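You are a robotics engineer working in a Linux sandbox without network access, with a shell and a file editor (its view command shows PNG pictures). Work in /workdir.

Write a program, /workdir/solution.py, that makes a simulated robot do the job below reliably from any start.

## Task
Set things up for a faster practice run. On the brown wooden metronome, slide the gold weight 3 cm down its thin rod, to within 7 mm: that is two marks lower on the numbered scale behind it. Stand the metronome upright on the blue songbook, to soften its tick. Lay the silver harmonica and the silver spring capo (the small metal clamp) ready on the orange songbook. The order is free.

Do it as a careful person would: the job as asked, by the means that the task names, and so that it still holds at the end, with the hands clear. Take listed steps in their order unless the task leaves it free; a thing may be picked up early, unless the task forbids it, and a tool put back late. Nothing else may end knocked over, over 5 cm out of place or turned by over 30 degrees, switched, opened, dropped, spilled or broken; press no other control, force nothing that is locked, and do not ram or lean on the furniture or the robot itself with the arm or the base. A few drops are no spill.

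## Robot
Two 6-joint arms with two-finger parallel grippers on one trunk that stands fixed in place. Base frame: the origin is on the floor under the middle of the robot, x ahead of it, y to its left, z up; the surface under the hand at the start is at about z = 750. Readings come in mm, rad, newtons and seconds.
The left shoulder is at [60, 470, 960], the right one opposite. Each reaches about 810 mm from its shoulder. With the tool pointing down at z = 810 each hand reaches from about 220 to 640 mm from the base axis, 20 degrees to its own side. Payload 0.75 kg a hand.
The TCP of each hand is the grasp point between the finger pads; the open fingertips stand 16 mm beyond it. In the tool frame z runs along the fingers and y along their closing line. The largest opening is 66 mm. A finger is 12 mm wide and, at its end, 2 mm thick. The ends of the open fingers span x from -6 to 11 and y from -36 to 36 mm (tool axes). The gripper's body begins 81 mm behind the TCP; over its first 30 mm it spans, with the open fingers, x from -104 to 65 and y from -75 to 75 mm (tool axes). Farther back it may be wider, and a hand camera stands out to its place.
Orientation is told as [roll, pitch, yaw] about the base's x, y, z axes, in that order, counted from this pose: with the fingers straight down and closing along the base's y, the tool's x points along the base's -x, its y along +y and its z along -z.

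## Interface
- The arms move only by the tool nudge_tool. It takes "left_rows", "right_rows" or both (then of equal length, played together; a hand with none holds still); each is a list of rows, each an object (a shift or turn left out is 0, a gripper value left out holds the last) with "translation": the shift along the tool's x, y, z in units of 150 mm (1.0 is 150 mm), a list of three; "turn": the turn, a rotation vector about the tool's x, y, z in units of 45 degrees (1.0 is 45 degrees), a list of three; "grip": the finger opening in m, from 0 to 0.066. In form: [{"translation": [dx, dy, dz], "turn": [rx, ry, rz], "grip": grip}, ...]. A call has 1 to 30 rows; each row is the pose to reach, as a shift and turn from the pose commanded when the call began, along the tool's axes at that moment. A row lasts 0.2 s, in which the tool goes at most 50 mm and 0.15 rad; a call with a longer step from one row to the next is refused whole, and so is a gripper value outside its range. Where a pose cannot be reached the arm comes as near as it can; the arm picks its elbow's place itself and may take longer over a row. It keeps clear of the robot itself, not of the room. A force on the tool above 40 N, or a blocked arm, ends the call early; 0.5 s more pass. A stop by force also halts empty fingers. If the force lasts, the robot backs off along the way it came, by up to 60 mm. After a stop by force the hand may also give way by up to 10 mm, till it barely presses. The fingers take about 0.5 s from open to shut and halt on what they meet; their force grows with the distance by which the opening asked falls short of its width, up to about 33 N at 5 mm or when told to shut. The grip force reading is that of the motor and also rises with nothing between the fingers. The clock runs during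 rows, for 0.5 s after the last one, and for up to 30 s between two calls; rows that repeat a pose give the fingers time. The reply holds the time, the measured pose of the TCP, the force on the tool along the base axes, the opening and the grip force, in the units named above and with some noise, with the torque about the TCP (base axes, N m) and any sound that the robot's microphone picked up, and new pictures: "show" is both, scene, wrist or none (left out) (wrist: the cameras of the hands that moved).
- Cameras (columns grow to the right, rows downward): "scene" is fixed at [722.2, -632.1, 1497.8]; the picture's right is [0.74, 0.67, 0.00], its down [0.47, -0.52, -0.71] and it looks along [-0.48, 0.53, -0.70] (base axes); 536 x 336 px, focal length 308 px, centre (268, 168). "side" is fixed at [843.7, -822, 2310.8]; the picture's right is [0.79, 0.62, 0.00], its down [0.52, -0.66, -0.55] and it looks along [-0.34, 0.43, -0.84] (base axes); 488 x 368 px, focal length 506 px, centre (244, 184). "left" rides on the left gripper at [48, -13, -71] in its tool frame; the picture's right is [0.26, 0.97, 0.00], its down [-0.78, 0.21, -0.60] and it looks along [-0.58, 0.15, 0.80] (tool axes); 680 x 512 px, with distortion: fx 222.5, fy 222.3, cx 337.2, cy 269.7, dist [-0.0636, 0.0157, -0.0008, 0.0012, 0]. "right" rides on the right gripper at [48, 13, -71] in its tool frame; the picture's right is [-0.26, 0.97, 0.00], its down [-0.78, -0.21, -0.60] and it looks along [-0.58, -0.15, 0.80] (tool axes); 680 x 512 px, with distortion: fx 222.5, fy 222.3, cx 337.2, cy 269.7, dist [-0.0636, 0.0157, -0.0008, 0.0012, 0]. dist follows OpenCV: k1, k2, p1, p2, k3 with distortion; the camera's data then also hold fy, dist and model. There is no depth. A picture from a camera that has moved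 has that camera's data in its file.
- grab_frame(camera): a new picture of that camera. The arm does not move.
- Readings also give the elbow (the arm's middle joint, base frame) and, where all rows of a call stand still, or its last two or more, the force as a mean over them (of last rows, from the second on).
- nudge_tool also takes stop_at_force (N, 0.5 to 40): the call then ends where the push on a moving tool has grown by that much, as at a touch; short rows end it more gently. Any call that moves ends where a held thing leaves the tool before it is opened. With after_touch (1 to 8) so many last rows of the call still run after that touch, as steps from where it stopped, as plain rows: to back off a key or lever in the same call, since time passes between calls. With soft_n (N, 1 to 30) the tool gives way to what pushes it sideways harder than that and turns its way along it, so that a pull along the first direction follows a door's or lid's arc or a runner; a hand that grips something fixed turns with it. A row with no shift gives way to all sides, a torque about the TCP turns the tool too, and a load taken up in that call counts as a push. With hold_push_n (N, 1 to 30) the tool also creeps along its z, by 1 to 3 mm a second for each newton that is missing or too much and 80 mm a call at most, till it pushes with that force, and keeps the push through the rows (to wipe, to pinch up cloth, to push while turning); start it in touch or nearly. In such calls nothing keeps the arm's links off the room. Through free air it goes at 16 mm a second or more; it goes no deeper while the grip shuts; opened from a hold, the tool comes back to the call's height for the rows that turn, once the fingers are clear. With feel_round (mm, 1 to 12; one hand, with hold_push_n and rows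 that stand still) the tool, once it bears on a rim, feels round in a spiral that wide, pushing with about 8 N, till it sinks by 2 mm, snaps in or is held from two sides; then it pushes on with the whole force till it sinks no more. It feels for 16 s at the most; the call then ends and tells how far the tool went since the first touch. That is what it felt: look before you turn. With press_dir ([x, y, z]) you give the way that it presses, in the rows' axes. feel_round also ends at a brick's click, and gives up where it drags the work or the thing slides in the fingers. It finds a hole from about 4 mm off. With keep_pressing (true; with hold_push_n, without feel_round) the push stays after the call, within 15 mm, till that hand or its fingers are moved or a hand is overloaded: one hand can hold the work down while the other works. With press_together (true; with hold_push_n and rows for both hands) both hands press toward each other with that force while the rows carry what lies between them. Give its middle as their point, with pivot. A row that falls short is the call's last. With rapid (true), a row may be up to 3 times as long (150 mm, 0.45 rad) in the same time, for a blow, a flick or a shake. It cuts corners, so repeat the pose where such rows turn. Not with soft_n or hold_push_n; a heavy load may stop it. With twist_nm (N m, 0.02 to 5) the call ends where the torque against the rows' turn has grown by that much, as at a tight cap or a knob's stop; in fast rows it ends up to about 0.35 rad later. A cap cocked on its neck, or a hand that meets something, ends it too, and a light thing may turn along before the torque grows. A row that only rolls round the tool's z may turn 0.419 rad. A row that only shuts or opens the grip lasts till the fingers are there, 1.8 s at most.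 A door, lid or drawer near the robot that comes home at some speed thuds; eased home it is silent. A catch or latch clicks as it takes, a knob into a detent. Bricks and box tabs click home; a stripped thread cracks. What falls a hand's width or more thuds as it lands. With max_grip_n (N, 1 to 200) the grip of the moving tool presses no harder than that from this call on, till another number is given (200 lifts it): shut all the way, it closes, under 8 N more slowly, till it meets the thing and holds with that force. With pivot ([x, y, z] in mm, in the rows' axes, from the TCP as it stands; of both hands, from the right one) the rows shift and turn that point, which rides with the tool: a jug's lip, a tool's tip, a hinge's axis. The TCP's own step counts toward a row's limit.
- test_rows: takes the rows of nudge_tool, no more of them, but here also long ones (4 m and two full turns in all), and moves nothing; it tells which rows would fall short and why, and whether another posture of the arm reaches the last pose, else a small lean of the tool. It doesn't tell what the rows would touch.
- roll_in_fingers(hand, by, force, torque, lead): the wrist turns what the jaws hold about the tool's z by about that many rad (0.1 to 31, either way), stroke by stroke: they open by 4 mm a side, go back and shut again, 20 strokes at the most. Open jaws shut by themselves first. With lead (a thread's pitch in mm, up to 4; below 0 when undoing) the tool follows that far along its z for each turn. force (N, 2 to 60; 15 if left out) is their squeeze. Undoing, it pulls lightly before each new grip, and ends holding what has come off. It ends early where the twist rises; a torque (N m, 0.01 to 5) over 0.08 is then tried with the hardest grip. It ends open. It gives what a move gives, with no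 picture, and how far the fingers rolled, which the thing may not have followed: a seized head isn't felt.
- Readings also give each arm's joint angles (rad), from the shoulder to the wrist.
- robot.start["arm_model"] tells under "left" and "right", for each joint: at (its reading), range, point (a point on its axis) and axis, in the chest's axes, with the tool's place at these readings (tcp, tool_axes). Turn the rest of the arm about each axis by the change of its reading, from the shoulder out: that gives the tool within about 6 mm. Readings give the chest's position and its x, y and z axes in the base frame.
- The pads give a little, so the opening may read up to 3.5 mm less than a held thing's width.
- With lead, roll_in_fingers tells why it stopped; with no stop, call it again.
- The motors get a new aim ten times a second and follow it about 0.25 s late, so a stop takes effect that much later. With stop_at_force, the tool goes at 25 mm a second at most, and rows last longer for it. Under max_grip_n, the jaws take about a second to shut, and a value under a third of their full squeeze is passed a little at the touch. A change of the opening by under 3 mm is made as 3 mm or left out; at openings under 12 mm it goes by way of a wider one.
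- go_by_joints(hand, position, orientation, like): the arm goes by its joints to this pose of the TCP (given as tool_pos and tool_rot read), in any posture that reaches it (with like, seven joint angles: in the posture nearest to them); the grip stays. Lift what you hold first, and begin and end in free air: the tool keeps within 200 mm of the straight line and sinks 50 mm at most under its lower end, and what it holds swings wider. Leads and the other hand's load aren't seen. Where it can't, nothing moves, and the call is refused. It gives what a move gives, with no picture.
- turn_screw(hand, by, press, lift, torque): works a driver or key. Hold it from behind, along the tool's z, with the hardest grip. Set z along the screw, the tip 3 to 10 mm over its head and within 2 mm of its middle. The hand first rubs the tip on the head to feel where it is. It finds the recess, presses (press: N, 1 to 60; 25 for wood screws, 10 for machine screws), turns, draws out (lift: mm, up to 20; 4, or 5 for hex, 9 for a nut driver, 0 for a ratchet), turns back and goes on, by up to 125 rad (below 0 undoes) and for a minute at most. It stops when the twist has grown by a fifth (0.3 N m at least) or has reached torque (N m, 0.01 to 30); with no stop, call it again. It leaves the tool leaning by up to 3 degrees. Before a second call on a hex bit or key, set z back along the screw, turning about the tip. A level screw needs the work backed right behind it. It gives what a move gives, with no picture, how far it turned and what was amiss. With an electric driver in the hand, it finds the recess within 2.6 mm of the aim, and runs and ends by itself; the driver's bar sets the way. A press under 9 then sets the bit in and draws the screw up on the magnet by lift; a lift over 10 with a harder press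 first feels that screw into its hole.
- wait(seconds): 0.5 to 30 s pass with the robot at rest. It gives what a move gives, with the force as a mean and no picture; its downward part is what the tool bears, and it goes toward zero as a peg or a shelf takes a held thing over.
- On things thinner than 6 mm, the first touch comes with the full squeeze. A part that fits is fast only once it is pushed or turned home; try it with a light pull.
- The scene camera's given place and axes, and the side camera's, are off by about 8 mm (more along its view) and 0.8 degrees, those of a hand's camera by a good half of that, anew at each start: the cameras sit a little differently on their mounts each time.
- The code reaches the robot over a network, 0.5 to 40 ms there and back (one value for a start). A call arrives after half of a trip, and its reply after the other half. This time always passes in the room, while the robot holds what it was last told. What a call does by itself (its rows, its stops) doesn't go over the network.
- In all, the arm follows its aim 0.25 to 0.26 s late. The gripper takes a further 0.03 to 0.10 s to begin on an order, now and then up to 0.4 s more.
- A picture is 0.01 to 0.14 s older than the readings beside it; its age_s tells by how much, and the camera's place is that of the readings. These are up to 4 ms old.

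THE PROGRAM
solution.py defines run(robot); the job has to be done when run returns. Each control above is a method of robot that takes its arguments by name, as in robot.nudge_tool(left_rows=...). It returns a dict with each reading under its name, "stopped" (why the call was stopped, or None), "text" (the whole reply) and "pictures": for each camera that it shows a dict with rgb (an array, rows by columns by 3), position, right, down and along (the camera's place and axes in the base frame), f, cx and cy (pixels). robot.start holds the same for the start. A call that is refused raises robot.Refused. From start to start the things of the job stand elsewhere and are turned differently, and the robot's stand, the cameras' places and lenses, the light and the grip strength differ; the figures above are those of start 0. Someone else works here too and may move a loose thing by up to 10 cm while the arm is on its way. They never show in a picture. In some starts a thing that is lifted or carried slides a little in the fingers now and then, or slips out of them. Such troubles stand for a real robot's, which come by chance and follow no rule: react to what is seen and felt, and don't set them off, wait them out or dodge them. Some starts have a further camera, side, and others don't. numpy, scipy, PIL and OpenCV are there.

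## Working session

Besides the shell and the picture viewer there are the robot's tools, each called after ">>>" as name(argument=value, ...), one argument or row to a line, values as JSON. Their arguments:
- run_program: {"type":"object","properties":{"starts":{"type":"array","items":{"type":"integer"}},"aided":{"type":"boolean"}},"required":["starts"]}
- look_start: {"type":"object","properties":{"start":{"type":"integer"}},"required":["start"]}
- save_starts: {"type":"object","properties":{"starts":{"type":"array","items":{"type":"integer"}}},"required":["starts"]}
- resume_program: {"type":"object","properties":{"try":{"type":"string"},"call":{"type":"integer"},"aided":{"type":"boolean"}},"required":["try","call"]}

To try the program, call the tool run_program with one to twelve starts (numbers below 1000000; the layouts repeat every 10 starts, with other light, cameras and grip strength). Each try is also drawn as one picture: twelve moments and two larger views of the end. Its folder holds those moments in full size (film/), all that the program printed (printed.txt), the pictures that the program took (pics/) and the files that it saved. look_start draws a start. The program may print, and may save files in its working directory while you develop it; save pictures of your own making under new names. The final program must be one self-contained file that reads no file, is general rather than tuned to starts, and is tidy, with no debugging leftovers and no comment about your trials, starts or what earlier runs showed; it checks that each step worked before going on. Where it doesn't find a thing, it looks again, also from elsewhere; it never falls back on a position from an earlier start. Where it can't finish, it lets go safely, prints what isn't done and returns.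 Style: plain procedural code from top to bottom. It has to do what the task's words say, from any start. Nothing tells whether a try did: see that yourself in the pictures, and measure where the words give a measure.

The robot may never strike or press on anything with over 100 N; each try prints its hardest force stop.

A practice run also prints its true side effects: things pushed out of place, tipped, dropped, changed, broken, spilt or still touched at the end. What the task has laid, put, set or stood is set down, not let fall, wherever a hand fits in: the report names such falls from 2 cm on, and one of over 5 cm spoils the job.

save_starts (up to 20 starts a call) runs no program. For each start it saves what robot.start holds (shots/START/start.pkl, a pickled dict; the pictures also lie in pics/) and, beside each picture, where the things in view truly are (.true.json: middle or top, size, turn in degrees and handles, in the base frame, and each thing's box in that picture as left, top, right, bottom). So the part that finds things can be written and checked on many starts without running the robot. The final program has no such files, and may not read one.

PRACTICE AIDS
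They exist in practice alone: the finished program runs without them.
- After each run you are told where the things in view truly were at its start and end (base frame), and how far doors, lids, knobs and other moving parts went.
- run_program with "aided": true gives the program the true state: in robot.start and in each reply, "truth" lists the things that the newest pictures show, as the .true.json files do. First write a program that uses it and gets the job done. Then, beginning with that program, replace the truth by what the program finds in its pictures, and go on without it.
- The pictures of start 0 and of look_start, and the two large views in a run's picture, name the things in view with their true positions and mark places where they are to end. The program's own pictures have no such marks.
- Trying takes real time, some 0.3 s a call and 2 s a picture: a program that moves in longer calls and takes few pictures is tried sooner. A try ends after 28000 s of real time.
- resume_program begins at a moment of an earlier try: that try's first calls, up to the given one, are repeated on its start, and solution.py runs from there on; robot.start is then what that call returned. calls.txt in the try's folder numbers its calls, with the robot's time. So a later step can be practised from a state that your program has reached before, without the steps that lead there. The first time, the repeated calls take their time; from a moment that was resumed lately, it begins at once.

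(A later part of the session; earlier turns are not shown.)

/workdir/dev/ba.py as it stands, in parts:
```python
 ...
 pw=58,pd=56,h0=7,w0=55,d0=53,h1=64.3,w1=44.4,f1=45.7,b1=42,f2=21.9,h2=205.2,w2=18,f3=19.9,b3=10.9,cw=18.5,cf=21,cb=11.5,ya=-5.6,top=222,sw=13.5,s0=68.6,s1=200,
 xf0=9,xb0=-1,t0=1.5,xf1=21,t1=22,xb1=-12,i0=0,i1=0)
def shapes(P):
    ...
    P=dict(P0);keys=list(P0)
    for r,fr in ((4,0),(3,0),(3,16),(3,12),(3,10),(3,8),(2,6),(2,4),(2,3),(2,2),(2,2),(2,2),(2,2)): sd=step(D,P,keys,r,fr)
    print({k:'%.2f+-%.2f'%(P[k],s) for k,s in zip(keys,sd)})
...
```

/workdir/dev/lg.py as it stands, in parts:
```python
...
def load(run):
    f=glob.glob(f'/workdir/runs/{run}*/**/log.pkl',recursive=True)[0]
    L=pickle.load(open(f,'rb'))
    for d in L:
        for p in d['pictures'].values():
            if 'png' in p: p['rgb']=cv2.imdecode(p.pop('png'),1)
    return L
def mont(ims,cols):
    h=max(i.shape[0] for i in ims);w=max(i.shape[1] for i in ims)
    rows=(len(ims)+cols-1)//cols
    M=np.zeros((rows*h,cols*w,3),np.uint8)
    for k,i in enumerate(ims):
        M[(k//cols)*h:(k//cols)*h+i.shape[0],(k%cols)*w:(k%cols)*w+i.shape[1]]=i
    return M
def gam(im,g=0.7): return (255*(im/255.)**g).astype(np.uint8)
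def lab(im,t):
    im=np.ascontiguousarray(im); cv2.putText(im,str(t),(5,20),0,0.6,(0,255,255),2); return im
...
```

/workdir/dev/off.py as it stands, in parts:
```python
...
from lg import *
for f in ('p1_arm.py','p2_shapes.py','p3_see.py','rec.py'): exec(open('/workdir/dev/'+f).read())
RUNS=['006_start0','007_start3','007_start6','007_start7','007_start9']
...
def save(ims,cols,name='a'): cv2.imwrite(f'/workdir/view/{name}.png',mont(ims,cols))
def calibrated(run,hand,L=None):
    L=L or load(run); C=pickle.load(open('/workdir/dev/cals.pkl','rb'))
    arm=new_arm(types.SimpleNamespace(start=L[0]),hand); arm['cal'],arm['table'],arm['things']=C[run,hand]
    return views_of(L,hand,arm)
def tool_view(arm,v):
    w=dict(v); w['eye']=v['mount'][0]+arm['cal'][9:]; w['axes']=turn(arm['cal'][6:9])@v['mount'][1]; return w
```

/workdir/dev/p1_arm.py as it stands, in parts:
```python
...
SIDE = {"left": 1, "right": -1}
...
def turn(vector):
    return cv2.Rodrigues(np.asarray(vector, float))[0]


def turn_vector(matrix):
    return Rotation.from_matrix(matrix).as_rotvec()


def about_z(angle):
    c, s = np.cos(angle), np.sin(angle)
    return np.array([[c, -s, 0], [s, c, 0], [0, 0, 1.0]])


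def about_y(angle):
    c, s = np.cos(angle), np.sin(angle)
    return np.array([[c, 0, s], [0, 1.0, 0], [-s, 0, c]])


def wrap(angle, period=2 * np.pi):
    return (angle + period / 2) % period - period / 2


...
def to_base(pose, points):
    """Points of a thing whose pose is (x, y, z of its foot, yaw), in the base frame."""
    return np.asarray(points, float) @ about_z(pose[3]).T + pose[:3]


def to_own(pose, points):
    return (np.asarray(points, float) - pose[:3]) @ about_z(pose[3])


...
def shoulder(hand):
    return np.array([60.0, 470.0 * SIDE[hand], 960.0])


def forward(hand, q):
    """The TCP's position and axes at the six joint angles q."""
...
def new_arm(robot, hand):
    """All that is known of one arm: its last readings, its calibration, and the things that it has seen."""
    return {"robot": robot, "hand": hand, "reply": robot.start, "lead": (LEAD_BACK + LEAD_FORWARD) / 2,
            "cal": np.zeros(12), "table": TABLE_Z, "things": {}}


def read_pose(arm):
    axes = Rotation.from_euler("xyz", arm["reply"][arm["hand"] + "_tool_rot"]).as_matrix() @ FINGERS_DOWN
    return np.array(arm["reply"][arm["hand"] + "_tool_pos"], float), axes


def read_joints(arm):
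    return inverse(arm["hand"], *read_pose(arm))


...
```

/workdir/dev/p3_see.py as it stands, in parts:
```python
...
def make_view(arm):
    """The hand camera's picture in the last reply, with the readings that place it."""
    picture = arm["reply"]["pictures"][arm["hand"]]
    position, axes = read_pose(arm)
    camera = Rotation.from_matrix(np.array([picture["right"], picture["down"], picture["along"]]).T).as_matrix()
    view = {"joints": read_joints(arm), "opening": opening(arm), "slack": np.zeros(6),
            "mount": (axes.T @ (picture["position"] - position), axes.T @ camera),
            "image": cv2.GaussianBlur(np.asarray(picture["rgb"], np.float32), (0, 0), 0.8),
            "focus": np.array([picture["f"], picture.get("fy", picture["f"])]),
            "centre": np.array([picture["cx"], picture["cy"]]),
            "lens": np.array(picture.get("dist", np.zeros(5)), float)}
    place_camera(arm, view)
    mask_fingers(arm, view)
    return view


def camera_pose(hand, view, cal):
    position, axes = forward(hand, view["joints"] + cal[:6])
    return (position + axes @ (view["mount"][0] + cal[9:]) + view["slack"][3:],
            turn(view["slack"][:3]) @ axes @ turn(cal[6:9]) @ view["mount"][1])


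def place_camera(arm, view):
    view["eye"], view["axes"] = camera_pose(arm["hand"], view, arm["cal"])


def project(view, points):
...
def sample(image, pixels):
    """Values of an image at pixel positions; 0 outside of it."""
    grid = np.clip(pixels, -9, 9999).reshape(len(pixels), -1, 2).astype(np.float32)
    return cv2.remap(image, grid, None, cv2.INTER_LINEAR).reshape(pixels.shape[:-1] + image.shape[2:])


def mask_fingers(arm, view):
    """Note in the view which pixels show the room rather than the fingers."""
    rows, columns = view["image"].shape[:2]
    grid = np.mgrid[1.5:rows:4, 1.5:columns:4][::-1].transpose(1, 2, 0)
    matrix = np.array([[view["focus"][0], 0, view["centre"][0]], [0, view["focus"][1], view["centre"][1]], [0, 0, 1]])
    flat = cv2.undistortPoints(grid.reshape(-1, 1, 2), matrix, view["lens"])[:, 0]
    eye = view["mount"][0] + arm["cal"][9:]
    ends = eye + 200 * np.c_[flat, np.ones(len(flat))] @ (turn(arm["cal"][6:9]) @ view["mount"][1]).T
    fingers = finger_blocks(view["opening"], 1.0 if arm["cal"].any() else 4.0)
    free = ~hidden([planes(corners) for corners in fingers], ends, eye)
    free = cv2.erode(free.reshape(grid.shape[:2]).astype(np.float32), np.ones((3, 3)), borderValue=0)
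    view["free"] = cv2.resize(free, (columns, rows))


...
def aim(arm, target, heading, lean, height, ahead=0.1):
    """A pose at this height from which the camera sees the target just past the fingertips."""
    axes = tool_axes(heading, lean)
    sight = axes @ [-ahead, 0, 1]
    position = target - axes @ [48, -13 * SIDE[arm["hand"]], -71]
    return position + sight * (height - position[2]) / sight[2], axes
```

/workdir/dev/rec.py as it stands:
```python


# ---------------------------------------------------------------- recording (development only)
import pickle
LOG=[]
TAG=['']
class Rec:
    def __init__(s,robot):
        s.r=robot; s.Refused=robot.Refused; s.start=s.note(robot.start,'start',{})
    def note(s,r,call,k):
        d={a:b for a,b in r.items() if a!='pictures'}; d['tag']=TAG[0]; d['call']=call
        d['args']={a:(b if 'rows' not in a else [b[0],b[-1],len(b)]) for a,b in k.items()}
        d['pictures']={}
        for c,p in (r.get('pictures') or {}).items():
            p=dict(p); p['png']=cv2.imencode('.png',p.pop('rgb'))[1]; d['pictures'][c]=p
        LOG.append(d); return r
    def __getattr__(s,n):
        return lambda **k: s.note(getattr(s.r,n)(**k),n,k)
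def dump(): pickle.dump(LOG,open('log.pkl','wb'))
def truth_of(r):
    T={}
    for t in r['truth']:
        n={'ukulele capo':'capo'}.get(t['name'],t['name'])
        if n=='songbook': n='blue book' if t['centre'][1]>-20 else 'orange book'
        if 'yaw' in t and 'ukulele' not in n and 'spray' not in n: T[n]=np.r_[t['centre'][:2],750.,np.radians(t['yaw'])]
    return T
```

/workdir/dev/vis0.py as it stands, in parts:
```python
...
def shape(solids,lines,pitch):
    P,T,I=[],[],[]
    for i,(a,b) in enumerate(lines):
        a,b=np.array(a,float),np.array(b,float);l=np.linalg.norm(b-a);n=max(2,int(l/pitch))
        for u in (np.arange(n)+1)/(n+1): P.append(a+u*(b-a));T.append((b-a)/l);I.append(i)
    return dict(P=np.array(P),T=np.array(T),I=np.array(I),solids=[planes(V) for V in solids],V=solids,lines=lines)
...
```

```bash
cd /workdir/dev; cat > t7.py <<'E'
from off import *
for run,hand in (('007_start7','left'),('007_start6','right')):
        L=load(run)
        for d in L:
            if hand in d['pictures']:
                arm=new_arm(types.SimpleNamespace(start=d),hand);p,R=read_pose(arm);pic=d['pictures'][hand]
                C=Rotation.from_matrix(np.array([pic['right'],pic['down'],pic['along']]).T).as_matrix()
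                e=pic['position']-p-R@[48,-13*SIDE[hand],-71]
                print('%-10s'%d['tag'],e,R.T@e,np.degrees(turn_vector(R.T@C)),np.degrees(read_joints(arm)).round(),pic['age_s'])
        print(list(pic['right']),list(pic['position']))
E
python3 t7.py
```

```text
           [-1.31  0.6   0.96] [ 1.32  0.61 -0.95] [-31.23 -23.89  72.4 ] [51. 12. 75.  0. 94. 51.] 0.031
survey     [-1.32  0.74  1.13] [ 1.31  0.74 -1.14] [-31.13 -23.95  72.37] [36. 13. 73.  0. 94. 36.] 0.055
cal0       [-1.26  0.94  0.84] [ 1.35  0.46 -1.08] [-31.13 -24.    72.38] [49. 12. 81. -5. 79. 30.] 0.049
cal1       [-1.22  0.52  1.28] [ 0.39 -0.5  -1.73] [-31.12 -23.84  72.42] [ 44. -23. 124.   1.  48.  -1.] 0.048
cal2       [-1.25  0.52  1.07] [ 0.42 -1.14 -1.23] [-31.13 -23.92  72.29] [ 36.   9.  86.  11.  75. -46.] 0.035
cal3       [-1.21  0.28  1.36] [-0.82 -1.24 -1.08] [-31.17 -23.93  72.38] [   0.   12.   89.   39.   88. -104.] 0.045
cal4       [-1.34  0.52  1.02] [ 0.05 -0.69 -1.63] [-31.15 -23.92  72.41] [-44. -68. 152.  49.  97. -88.] 0.028
cal5       [-1.36  0.7   0.96] [ 0.56  0.69 -1.57] [-31.2 -23.9  72.4] [ 84.  -2. 105. -36.  76.  93.] 0.035
cal6       [-1.5   0.67  0.96] [ 0.62  1.48 -1.04] [-31.15 -23.97  72.41] [50. 24. 62. -6. 94. 90.] 0.047
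cal7       [-1.67  0.25  1.19] [-0.04  1.68 -1.2 ] [-31.24 -24.02  72.35] [ 38.  11.  82.   8.  80. 127.] 0.025
cal8       [-1.24  0.54  0.82] [-0.54 -1.2  -0.88] [-31.16 -23.98  72.33] [ 53.  30.  52.  -5.  98. -88.] 0.029
met0       [-1.36  0.46  1.09] [ 0.03 -1.43 -1.1 ] [-31.15 -23.94  72.36] [ 13.  14.  78.  10.  88. -87.] 0.041
met1       [-1.5   0.82  1.35] [ 1.33 -0.62 -1.61] [-31.13 -23.92  72.37] [ 16.   1.  95.   6.  76. -35.] 0.042
met2       [-1.35  0.63  0.86] [ 1.18  0.62 -1.09] [-31.18 -23.95  72.38] [26. -2. 98. -4. 74. 27.] 0.053
met3       [-1.72  0.26  1.04] [ 0.7   1.47 -1.21] [-31.26 -23.93  72.36] [ 34.   7.  87. -10.  85.  85.] 0.042
met4       [-1.74  0.13  1.25] [-0.65  1.69 -1.15] [-31.2  -24.    72.35] [ 33.  22.  66.  -7.  99. 132.] 0.043
[np.float64(-0.906), np.float64(-0.4208), np.float64(-0.0439)] [np.float64(468.5), np.float64(197.1), np.float64(1091.7)]
           [ 0.33 -1.19  0.21] [-0.33 -1.19 -0.2 ] [-25.82 -33.25 100.81] [51. 14. 74. -0. 93. 51.] 0.038
survey     [ 0.24 -1.16  0.2 ] [-0.24 -1.16 -0.2 ] [-25.79 -33.24 100.78] [36. 12. 74.  0. 94. 36.] 0.043
cal0       [ 0.23 -1.31  0.05] [ 0.22 -1.31 -0.09] [-25.91 -33.32 100.8 ] [ 45.   3. 106.  -4.  62.  27.] 0.021
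cal1       [ 0.34 -0.83  0.42] [ 0.09 -0.83 -0.53] [-25.77 -33.39 100.82] [ 39. -24. 138.   5.  35. -10.] 0.022
cal2       [ 0.58 -1.05  0.4 ] [ 0.79 -0.76 -0.63] [-25.78 -33.39 100.74] [ 34.   2. 108.  13.  59. -52.] 0.022
cal3       [ 0.44 -0.9  -0.03] [ 0.76 -0.27 -0.59] [-25.75 -33.43 100.7 ] [   1.    6.  111.   41.   75. -115.] 0.036
cal4       [ 0.27 -0.82  0.05] [ 0.26 -0.74 -0.37] [-25.8 -33.4 100.8] [-23. -61. 164.  52.  68. -89.] 0.025
cal5       [ 0.54 -1.26  0.08] [-0.49 -1.26  0.24] [-25.71 -33.35 100.85] [ 79.  -9. 127. -40.  61.  99.] 0.024
cal6       [ 0.   -1.02  0.4 ] [-0.69 -0.79 -0.34] [-25.76 -33.26 100.84] [46. 10. 97. -5. 73. 87.] 0.023
cal7       [-0.14 -0.99  0.37] [-0.91 -0.14 -0.53] [-25.64 -33.22 100.85] [ 35.   1. 110.   9.  64. 121.] 0.033
cal8       [ 0.67 -0.78 -0.11] [0.99 0.18 0.2 ] [-25.67 -33.45 100.72] [ 52.  14.  91.  -5.  75. -87.] 0.039
capo0      [ 0.25 -1.29  0.2 ] [-0.25 -1.29 -0.2 ] [-25.86 -33.32 100.78] [  7. -10. 122.   0.  67.   8.] 0.017
capo1      [ 0.19 -1.12  0.44] [ 0.65 -0.93 -0.45] [-25.82 -33.41 100.75] [ 11.   5. 128.   0.  47. -34.] 0.02
capo2      [ 0.59 -0.64  0.18] [ 0.85 -0.19 -0.18] [-25.69 -33.45 100.7 ] [  15.    2.  132.   -0.   46. -105.] 0.031
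capo3      [-0.28 -0.82  0.32] [-0.57 -0.65 -0.31] [-25.67 -33.25 100.82] [  4.   7. 136.  -0.  37.  65.] 0.041
capo4      [ 0.34 -1.41  0.27] [ 0.4  -1.39 -0.28] [-25.89 -33.36 100.71] [ 10.  14. 128.   0.  38. -20.] 0.041
harmonica0 [ 0.12 -1.1   0.46] [-0.12 -1.1  -0.46] [-25.81 -33.26 100.84] [18. 19. 86.  0. 75. 18.] 0.044
harmonica1 [ 0.39 -1.11  0.3 ] [ 0.51 -1.06 -0.3 ] [-25.77 -33.44 100.74] [ 20.  30.  89.   0.  62. -26.] 0.033
harmonica2 [ 0.53 -0.87 -0.01] [ 1.02 -0.02  0.01] [-25.72 -33.46 100.7 ] [ 23.  28.  93.  -0.  60. -97.] 0.035
harmonica3 [ 0.1  -1.07  0.08] [-0.98 -0.45 -0.08] [-25.71 -33.28 100.76] [16. 29. 99.  0. 52. 76.] 0.034
harmonica4 [ 0.6  -0.67  0.2 ] [-0.19 -0.88 -0.2 ] [-25.79 -33.41 100.72] [ 19.  36.  88.  -0.  56. -11.] 0.02
[np.float64(-0.2661), np.float64(0.9639), np.float64(0.0)] [np.float64(459.7), np.float64(-331.0), np.float64(871.7)]
```

```bash
cd /workdir/dev; python3 - <<'E'
from off import *
for s,rv in ((1,[-31.17,-23.97,72.41]),(-1,[-25.70,-33.38,100.78])):
    M=turn(np.radians(rv));print(np.degrees(np.arccos(M[2,2])),np.degrees(np.arctan2(M[0,0],M[1,0])))
    print(np.degrees(turn_vector(M.T@about_z(-s*np.radians(15.15))@about_y(np.radians(-36.7))@about_z(np.pi/2))))
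s=open('p3_see.py').read()
a=s.index('    position, axes = read_pose(arm)\n    camera =');b=s.index('    view = {"joints"')
s=s[:a]+s[b:]
s=s.replace('''            "mount": (axes.T @ (picture["position"] - position), axes.T @ camera),
''','')
a=s.index('def camera_pose');b=s.index('def place_camera')
s=s[:a]+'''def mount(hand, cal):
    """The camera's place and axes in the tool frame."""
    axes = about_z(np.radians(-15.15 * SIDE[hand])) @ about_y(np.radians(-36.7)) @ about_z(np.pi / 2)
    return np.array([48, -13 * SIDE[hand], -71]) + cal[9:], turn(cal[6:9]) @ axes


def camera_pose(hand, view, cal):
    position, axes = forward(hand, view["joints"] + cal[:6])
    eye, camera = mount(hand, cal)
    return position + axes @ eye + view["slack"][3:], turn(view["slack"][:3]) @ axes @ camera


'''+s[b:]
s=s.replace('''    eye = view["mount"][0] + arm["cal"][9:]
    ends = eye + 200 * np.c_[flat, np.ones(len(flat))] @ (turn(arm["cal"][6:9]) @ view["mount"][1]).T
''','''    eye, axes = mount(arm["hand"], arm["cal"])
    ends = eye + 200 * np.c_[flat, np.ones(len(flat))] @ axes.T
''')
s=s.replace('''axes @ [48, -13 * SIDE[arm["hand"]], -71]''','''axes @ mount(arm["hand"], arm["cal"])[0]''')
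open('p3_see.py','w').write(s)
s=open('off.py').read()
s=s.replace("w['eye']=v['mount'][0]+arm['cal'][9:]; w['axes']=turn(arm['cal'][6:9])@v['mount'][1]","w['eye'],w['axes']=mount(arm['hand'],arm['cal'])")
open('off.py','w').write(s)
s=open('ba.py').read()
s=s.replace("xf0=9,xb0=-1,t0=1.5,xf1=21,t1=22,xb1=-12,i0=0,i1=0","xf0=8.2,xb0=-2.2,t0=2,xf1=18.8,t1=23.5,xb1=-18.5,i0=0,i1=4.3")
s=s.replace("((4,0),(3,0),(3,16),(3,12),(3,10),(3,8),(2,6),(2,4),(2,3),(2,2),(2,2),(2,2),(2,2))","((4,0),(3,0),(3,0),(3,8),(3,8),(2,6),(2,4),(2,3),(2,2),(2,2),(2,2),(2,2))").replace("*0.15","*0.5").replace("w/.15","w/.5")
open('ba.py','w').write(s)
E
time python3 ba.py
```

```text
36.64013587959595 14.860727416745247
[-0.06  0.17 -0.24]
36.65316723088654 -14.819810292709732
[-0.05 -0.2   0.26]
4 0 {'blue book': '0.69/0.53', 'orange book': '0.63/0.57', 'metronome': '1.06/0.35'}
3 0 {'blue book': '0.24/0.72', 'orange book': '0.16/0.80', 'metronome': '0.70/0.38'}
3 0 {'blue book': '0.17/0.78', 'orange book': '0.13/0.84', 'metronome': '0.55/0.44'}
3 8 {'blue book': '0.15/0.80', 'orange book': '0.13/0.85', 'metronome': '0.46/0.48', 'fingers': '0.91/0.57'}
3 8 {'blue book': '0.14/0.81', 'orange book': '0.13/0.85', 'metronome': '0.40/0.52', 'fingers': '0.25/0.75'}
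2 6 {'blue book': '0.14/0.74', 'orange book': '0.12/0.79', 'metronome': '0.36/0.45', 'fingers': '0.21/0.75'}
2 4 {'blue book': '0.13/0.75', 'orange book': '0.12/0.79', 'metronome': '0.36/0.45', 'fingers': '0.21/0.71'}
2 3 {'blue book': '0.13/0.75', 'orange book': '0.12/0.79', 'metronome': '0.34/0.46', 'fingers': '0.20/0.68'}
2 2 {'blue book': '0.13/0.75', 'orange book': '0.12/0.79', 'metronome': '0.33/0.47', 'fingers': '0.20/0.60'}
2 2 {'blue book': '0.13/0.75', 'orange book': '0.12/0.79', 'metronome': '0.33/0.47', 'fingers': '0.20/0.60'}
2 2 {'blue book': '0.13/0.75', 'orange book': '0.12/0.79', 'metronome': '0.33/0.47', 'fingers': '0.20/0.60'}
2 2 {'blue book': '0.13/0.75', 'orange book': '0.12/0.79', 'metronome': '0.33/0.47', 'fingers': '0.20/0.60'}
{'bw': '75.27+-0.04', 'bl': '105.14+-0.05', 'bh': '11.64+-0.04', 'pw': '57.98+-0.06', 'pd': '55.74+-0.05', 'h0': '6.13+-0.16', 'w0': '54.54+-0.13', 'd0': '52.65+-0.11', 'h1': '63.72+-0.15', 'w1': '43.61+-0.06', 'f1': '45.04+-0.07', 'b1': '40.13+-0.09', 'f2': '20.88+-0.07', 'h2': '204.95+-0.14', 'w2': '16.19+-0.06', 'f3': '20.86+-0.10', 'b3': '8.73+-0.11', 'cw': '18.41+-0.05', 'cf': '22.41+-0.11', 'cb': '10.39+-0.12', 'ya': '-5.94+-0.18', 'top': '221.20+-0.21', 'sw': '13.51+-0.04', 's0': '68.56+-0.28', 's1': '199.32+-0.19', 'xf0': '8.52+-0.10', 'xb0': '-1.37+-0.11', 't0': '1.83+-0.11', 'xf1': '18.55+-0.10', 't1': '23.86+-0.09', 'xb1': '-19.27+-0.14', 'i0': '-0.09+-0.02', 'i1': '4.97+-0.03'}
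left [ 0.01 -0.21  0.52  4.51 -0.53 -0.89  0.16 -0.14  0.16] [ 3.71 -0.35 -2.07] [1.2  0.69 0.52 0.38 0.44 0.52]
right [-0.    0.26 -0.29 -2.79 -0.6   0.33 -0.21 -0.23 -0.25] [-1.62 -5.49  9.42] [0.31 0.29 0.21 0.21 0.2  0.21]
left [ 0.   -0.02  0.37 -0.46  0.27 -2.07  0.18  0.2   0.07] [-2.72  1.76 10.05] [0.63 0.51 0.49 0.36 0.46 0.54]
right [-0.   -0.    0.04  4.02  1.97 -4.07 -0.45 -0.24  0.08] [2.81 4.49 1.44] [0.8  0.57 0.65 0.35 0.26 0.35]
left [-0.    0.03 -0.09  1.52 -1.41  1.94  0.04 -0.28  0.16] [ 2.97  2.15 -5.14] [0.32 0.24 0.44 0.3  0.38 0.39]
right [-0.   -0.2   0.42 -2.26  2.18 -0.69 -0.12 -0.09 -0.24] [-4.27  1.38  8.36] [0.56 0.33 0.35 0.27 0.23 0.25]
left [ 0.01  0.07  0.15  2.97 -1.99  1.52 -0.14  0.27  0.09] [ 2.75 -0.5   0.76] [1.02 1.03 0.5  0.48 0.57 0.63]
right [-0.    0.34 -0.34 -3.62 -0.69  1.58  0.01 -0.2  -0.55] [ 1.94 -2.68 -2.51] [0.43 0.35 0.38 0.26 0.42 0.26]
left [ 0.   -0.    0.15 -0.85  0.98 -2.89  0.56 -0.41  0.16] [-3.44  3.82  0.41] [0.33 0.27 0.38 0.2  0.21 0.22]
right [-0.   -0.19  0.31 -0.4   0.9   3.53  0.05  0.31 -0.37] [-2.46 -2.32  0.28] [0.36 0.29 0.21 0.2  0.22 0.27]
real	1m0.769s
user	1m10.440s
sys	0m1.567s
```

```bash
cd /workdir/dev; sed -i 's/-15.15 \* SIDE/-14.85 * SIDE/; s/radians(-36.7)/radians(-36.65)/' p3_see.py; cp cals2.pkl cals.pkl; python3 - <<'E'
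import pickle,numpy as np
C=pickle.load(open('cals.pkl','rb'))
for (r,h),c in C.items(): c[0][8]-=np.radians(.3)*(1 if h=='left' else -1)
pickle.dump(C,open('cals.pkl','wb'))
E
cat > t8.py <<'E'
from off import *
ims=[];ims2=[]
for run in ('006_start0','007_start9','007_start3'):
    arm,V=calibrated(run,'right');L0=truth_of(load(run)[0])
    # waist offset from the books
    a=np.mean([wrap(np.arctan2(*(arm['things'][n][:2]-shoulder('right')[:2])[::-1])-np.arctan2(*(L0[n][:2]-shoulder('right')[:2])[::-1])) for n in ('blue book','orange book')])
    for name,out,z,hw,hh in (('capo',ims,6,48,42),('harmonica',ims2,20,60,24)):
        for v in V:
            if v['tag'] in (name+'1',name+'2',name+'3',name+'4'):
                T=v['truth'][name].copy();T[:3]=(T[:3]-shoulder('right'))@about_z(a).T+shoulder('right');T[3]+=a
                s=5 if name=='capo' else 4;g=np.mgrid[hh:-hh:-1/s,-hw:hw:1/s]
                P=to_base(T,np.stack([g[1],g[0],0*g[0]+z],-1));im=gam(sample(v['rgb'],project(v,P))[...,::-1],.8).copy()
                for x in range(-hw+hw%10,hw,10):
                    for y in range(-hh+hh%10,hh,10): cv2.circle(im,((x+hw)*s,(hh-y)*s),1+(x==0 and y==0)*2,(0,0,255),-1)
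                out.append(lab(im,'%s %s'%(v['tag'][-1],to_own(T,v['eye']).round())))
save(ims,4);save(ims2,4,'b')
E
python3 t8.py
```

```text
(no output)
```

View /workdir/view/a.png

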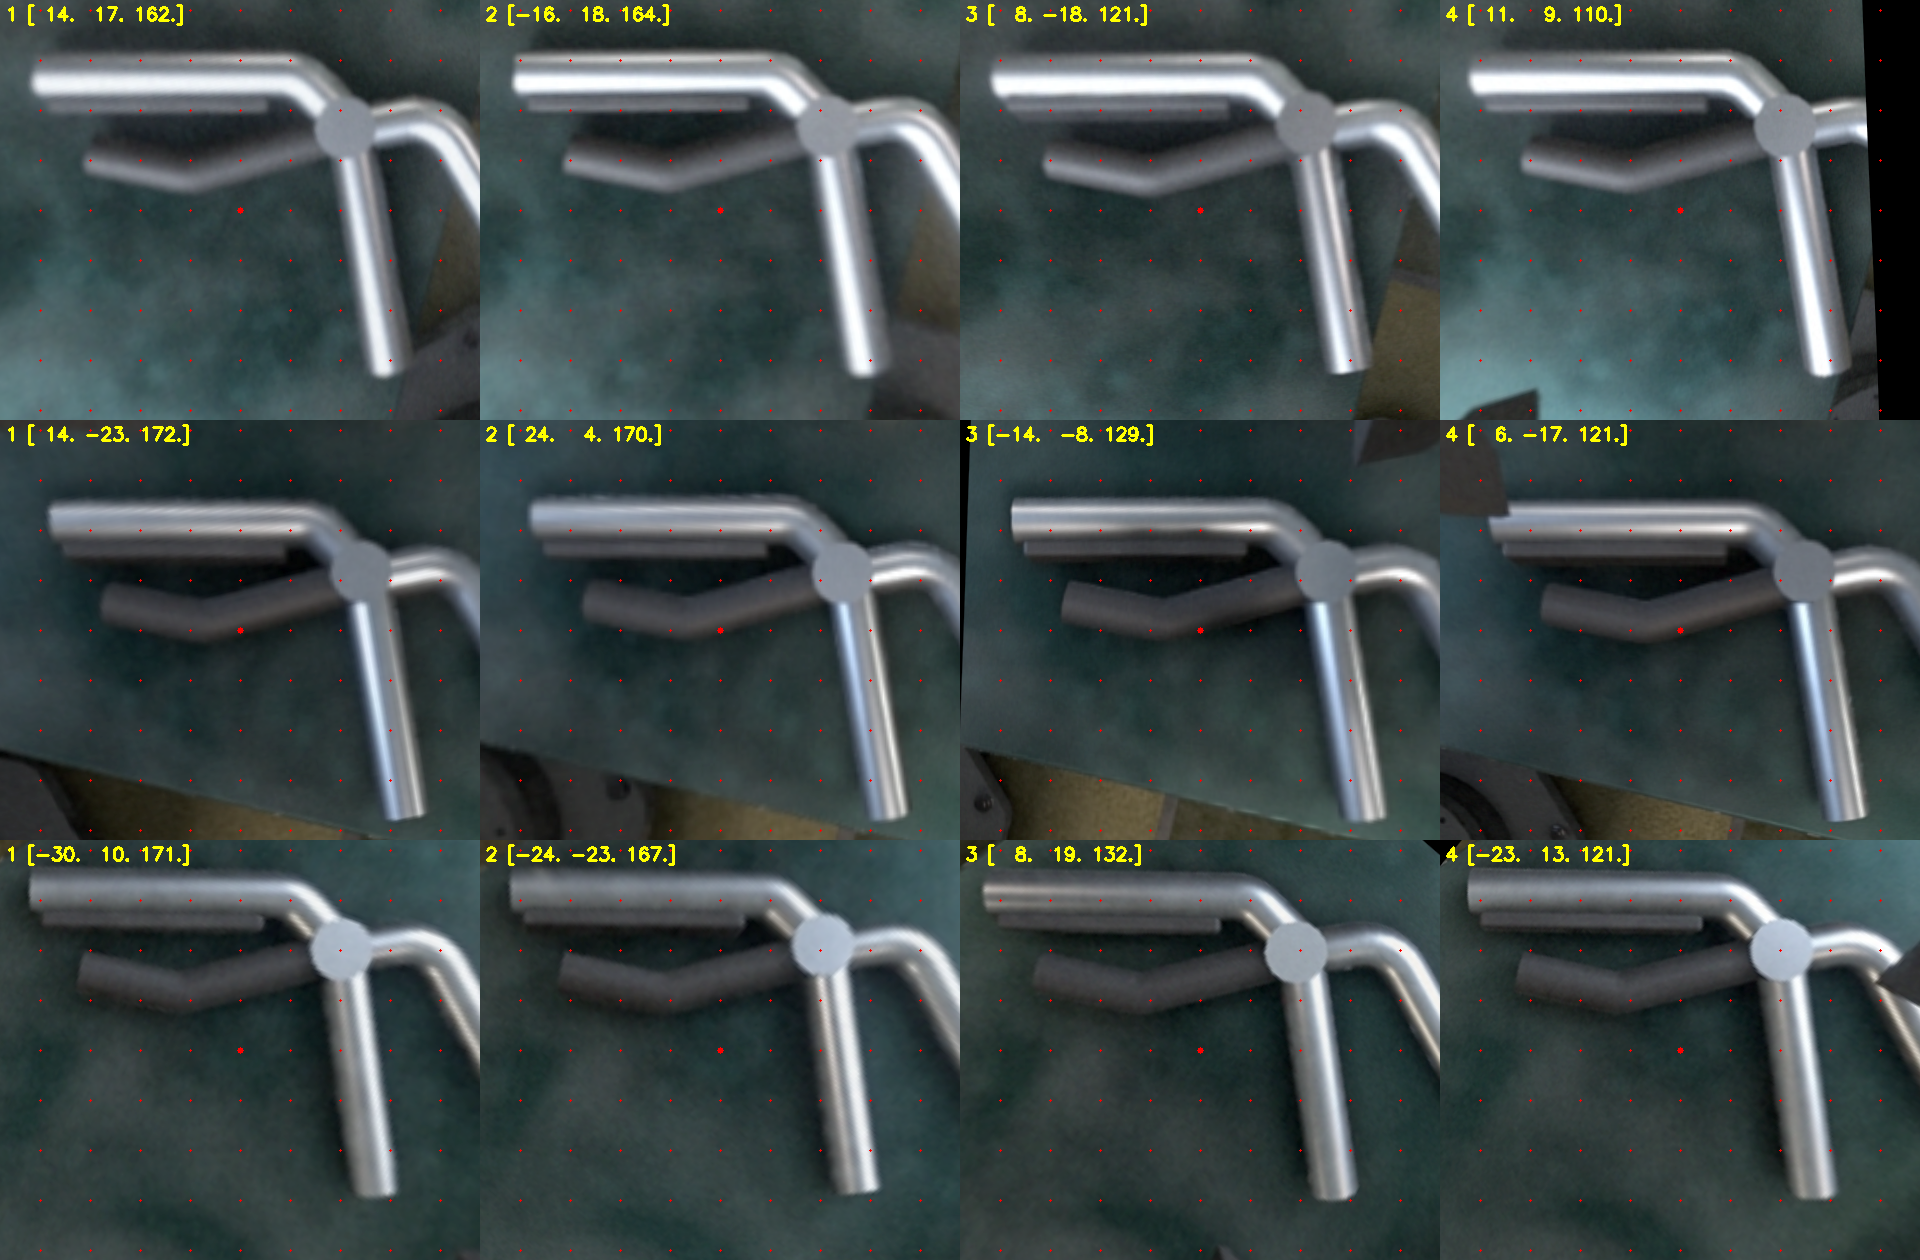

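View /workdir/view/b.png

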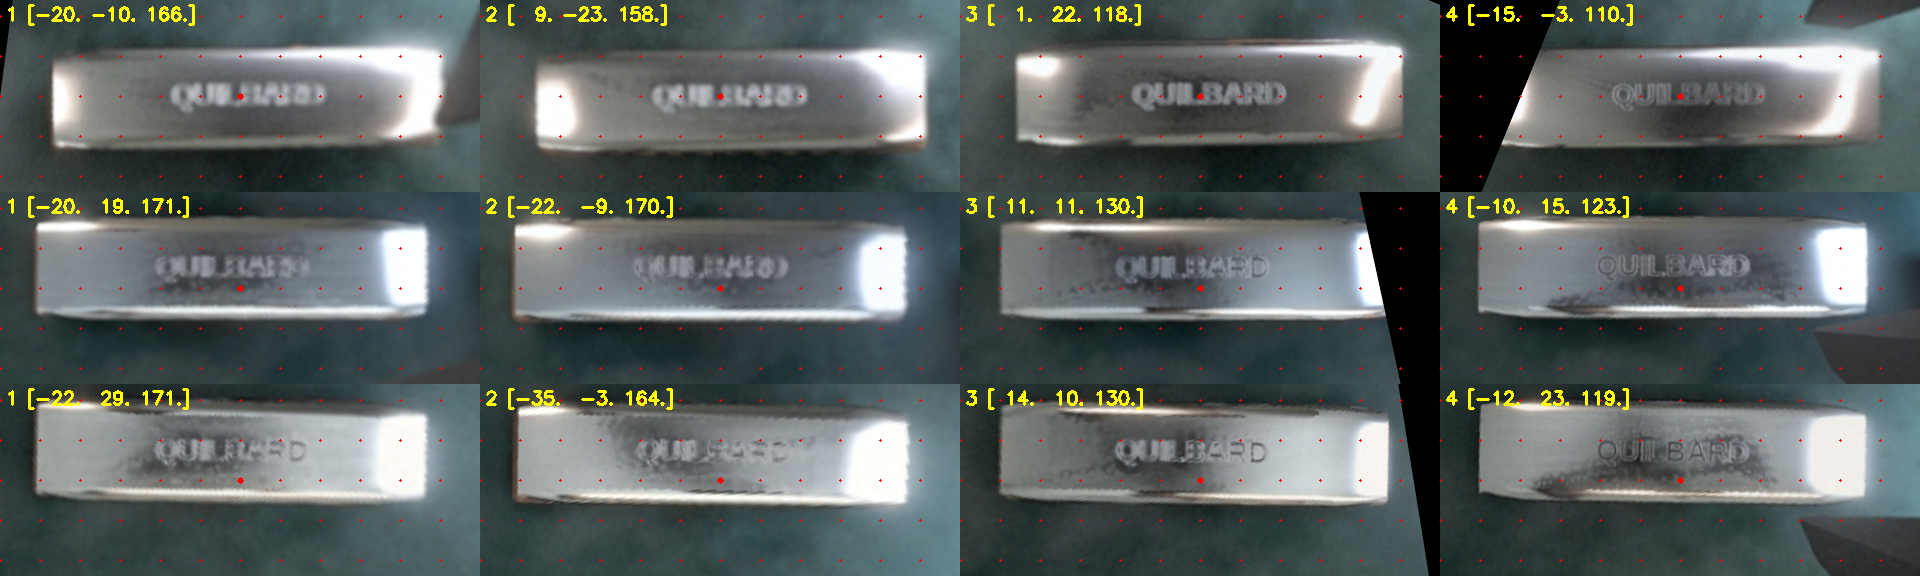

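```bash
cd /workdir/dev; cat > t9.py <<'E'
from off import *
ims=[];ims2=[]
for run,off in (('006_start0',(21,16.5)),('007_start9',(24.2,11.5))):
    arm,V=calibrated(run,'right');L0=truth_of(load(run)[0])
    a=np.mean([wrap(np.arctan2(*(arm['things'][n][:2]-shoulder('right')[:2])[::-1])-np.arctan2(*(L0[n][:2]-shoulder('right')[:2])[::-1])) for n in ('blue book','orange book')])
    for v in V:
        if 'capo' not in v['truth']: continue
        T=v['truth']['capo'].copy();T[:3]=(T[:3]-shoulder('right'))@about_z(a).T+shoulder('right');T[3]+=a;T[:3]=to_base(T,[*off,0])
        if v['tag']=='capo2':
            s=7;g=np.mgrid[25:-60:-1/s,-70:55:1/s]
            P=to_base(T,np.stack([g[1],g[0],0*g[0]+5],-1));im=gam(sample(v['rgb'],project(v,P))[...,::-1],.7).copy()
            for x in range(-70,55,10):
                for y in range(-50,25,10): cv2.circle(im,((x+70)*s,(25-y)*s),1+(x==0 and y==0)*2,(0,0,255),-1)
            ims.append(im)
        u=project(v,to_base(T,[-10,-10,5]));e=to_own(T,v['eye'])
        if e[2]<np.hypot(*e[:2])*1.3 and np.linalg.norm(e)<260 and 60<u[0]<620 and 30<u[1]<260: ims2.append(lab(cv2.resize(gam(cv2.getRectSubPix(v['rgb'],(200,140),tuple(u))[...,::-1]),None,fx=2.2,fy=2.2,interpolation=cv2.INTER_CUBIC),e.round()))
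top=mont(ims,2);bot=mont(ims2[:4],4);save([top,bot],1)
im=cv2.imread('/workdir/view/a.png');cv2.imwrite('/workdir/view/a.png',im[:top.shape[0]+bot.shape[0]])
E
python3 t9.py
```

```text
(no output)
```

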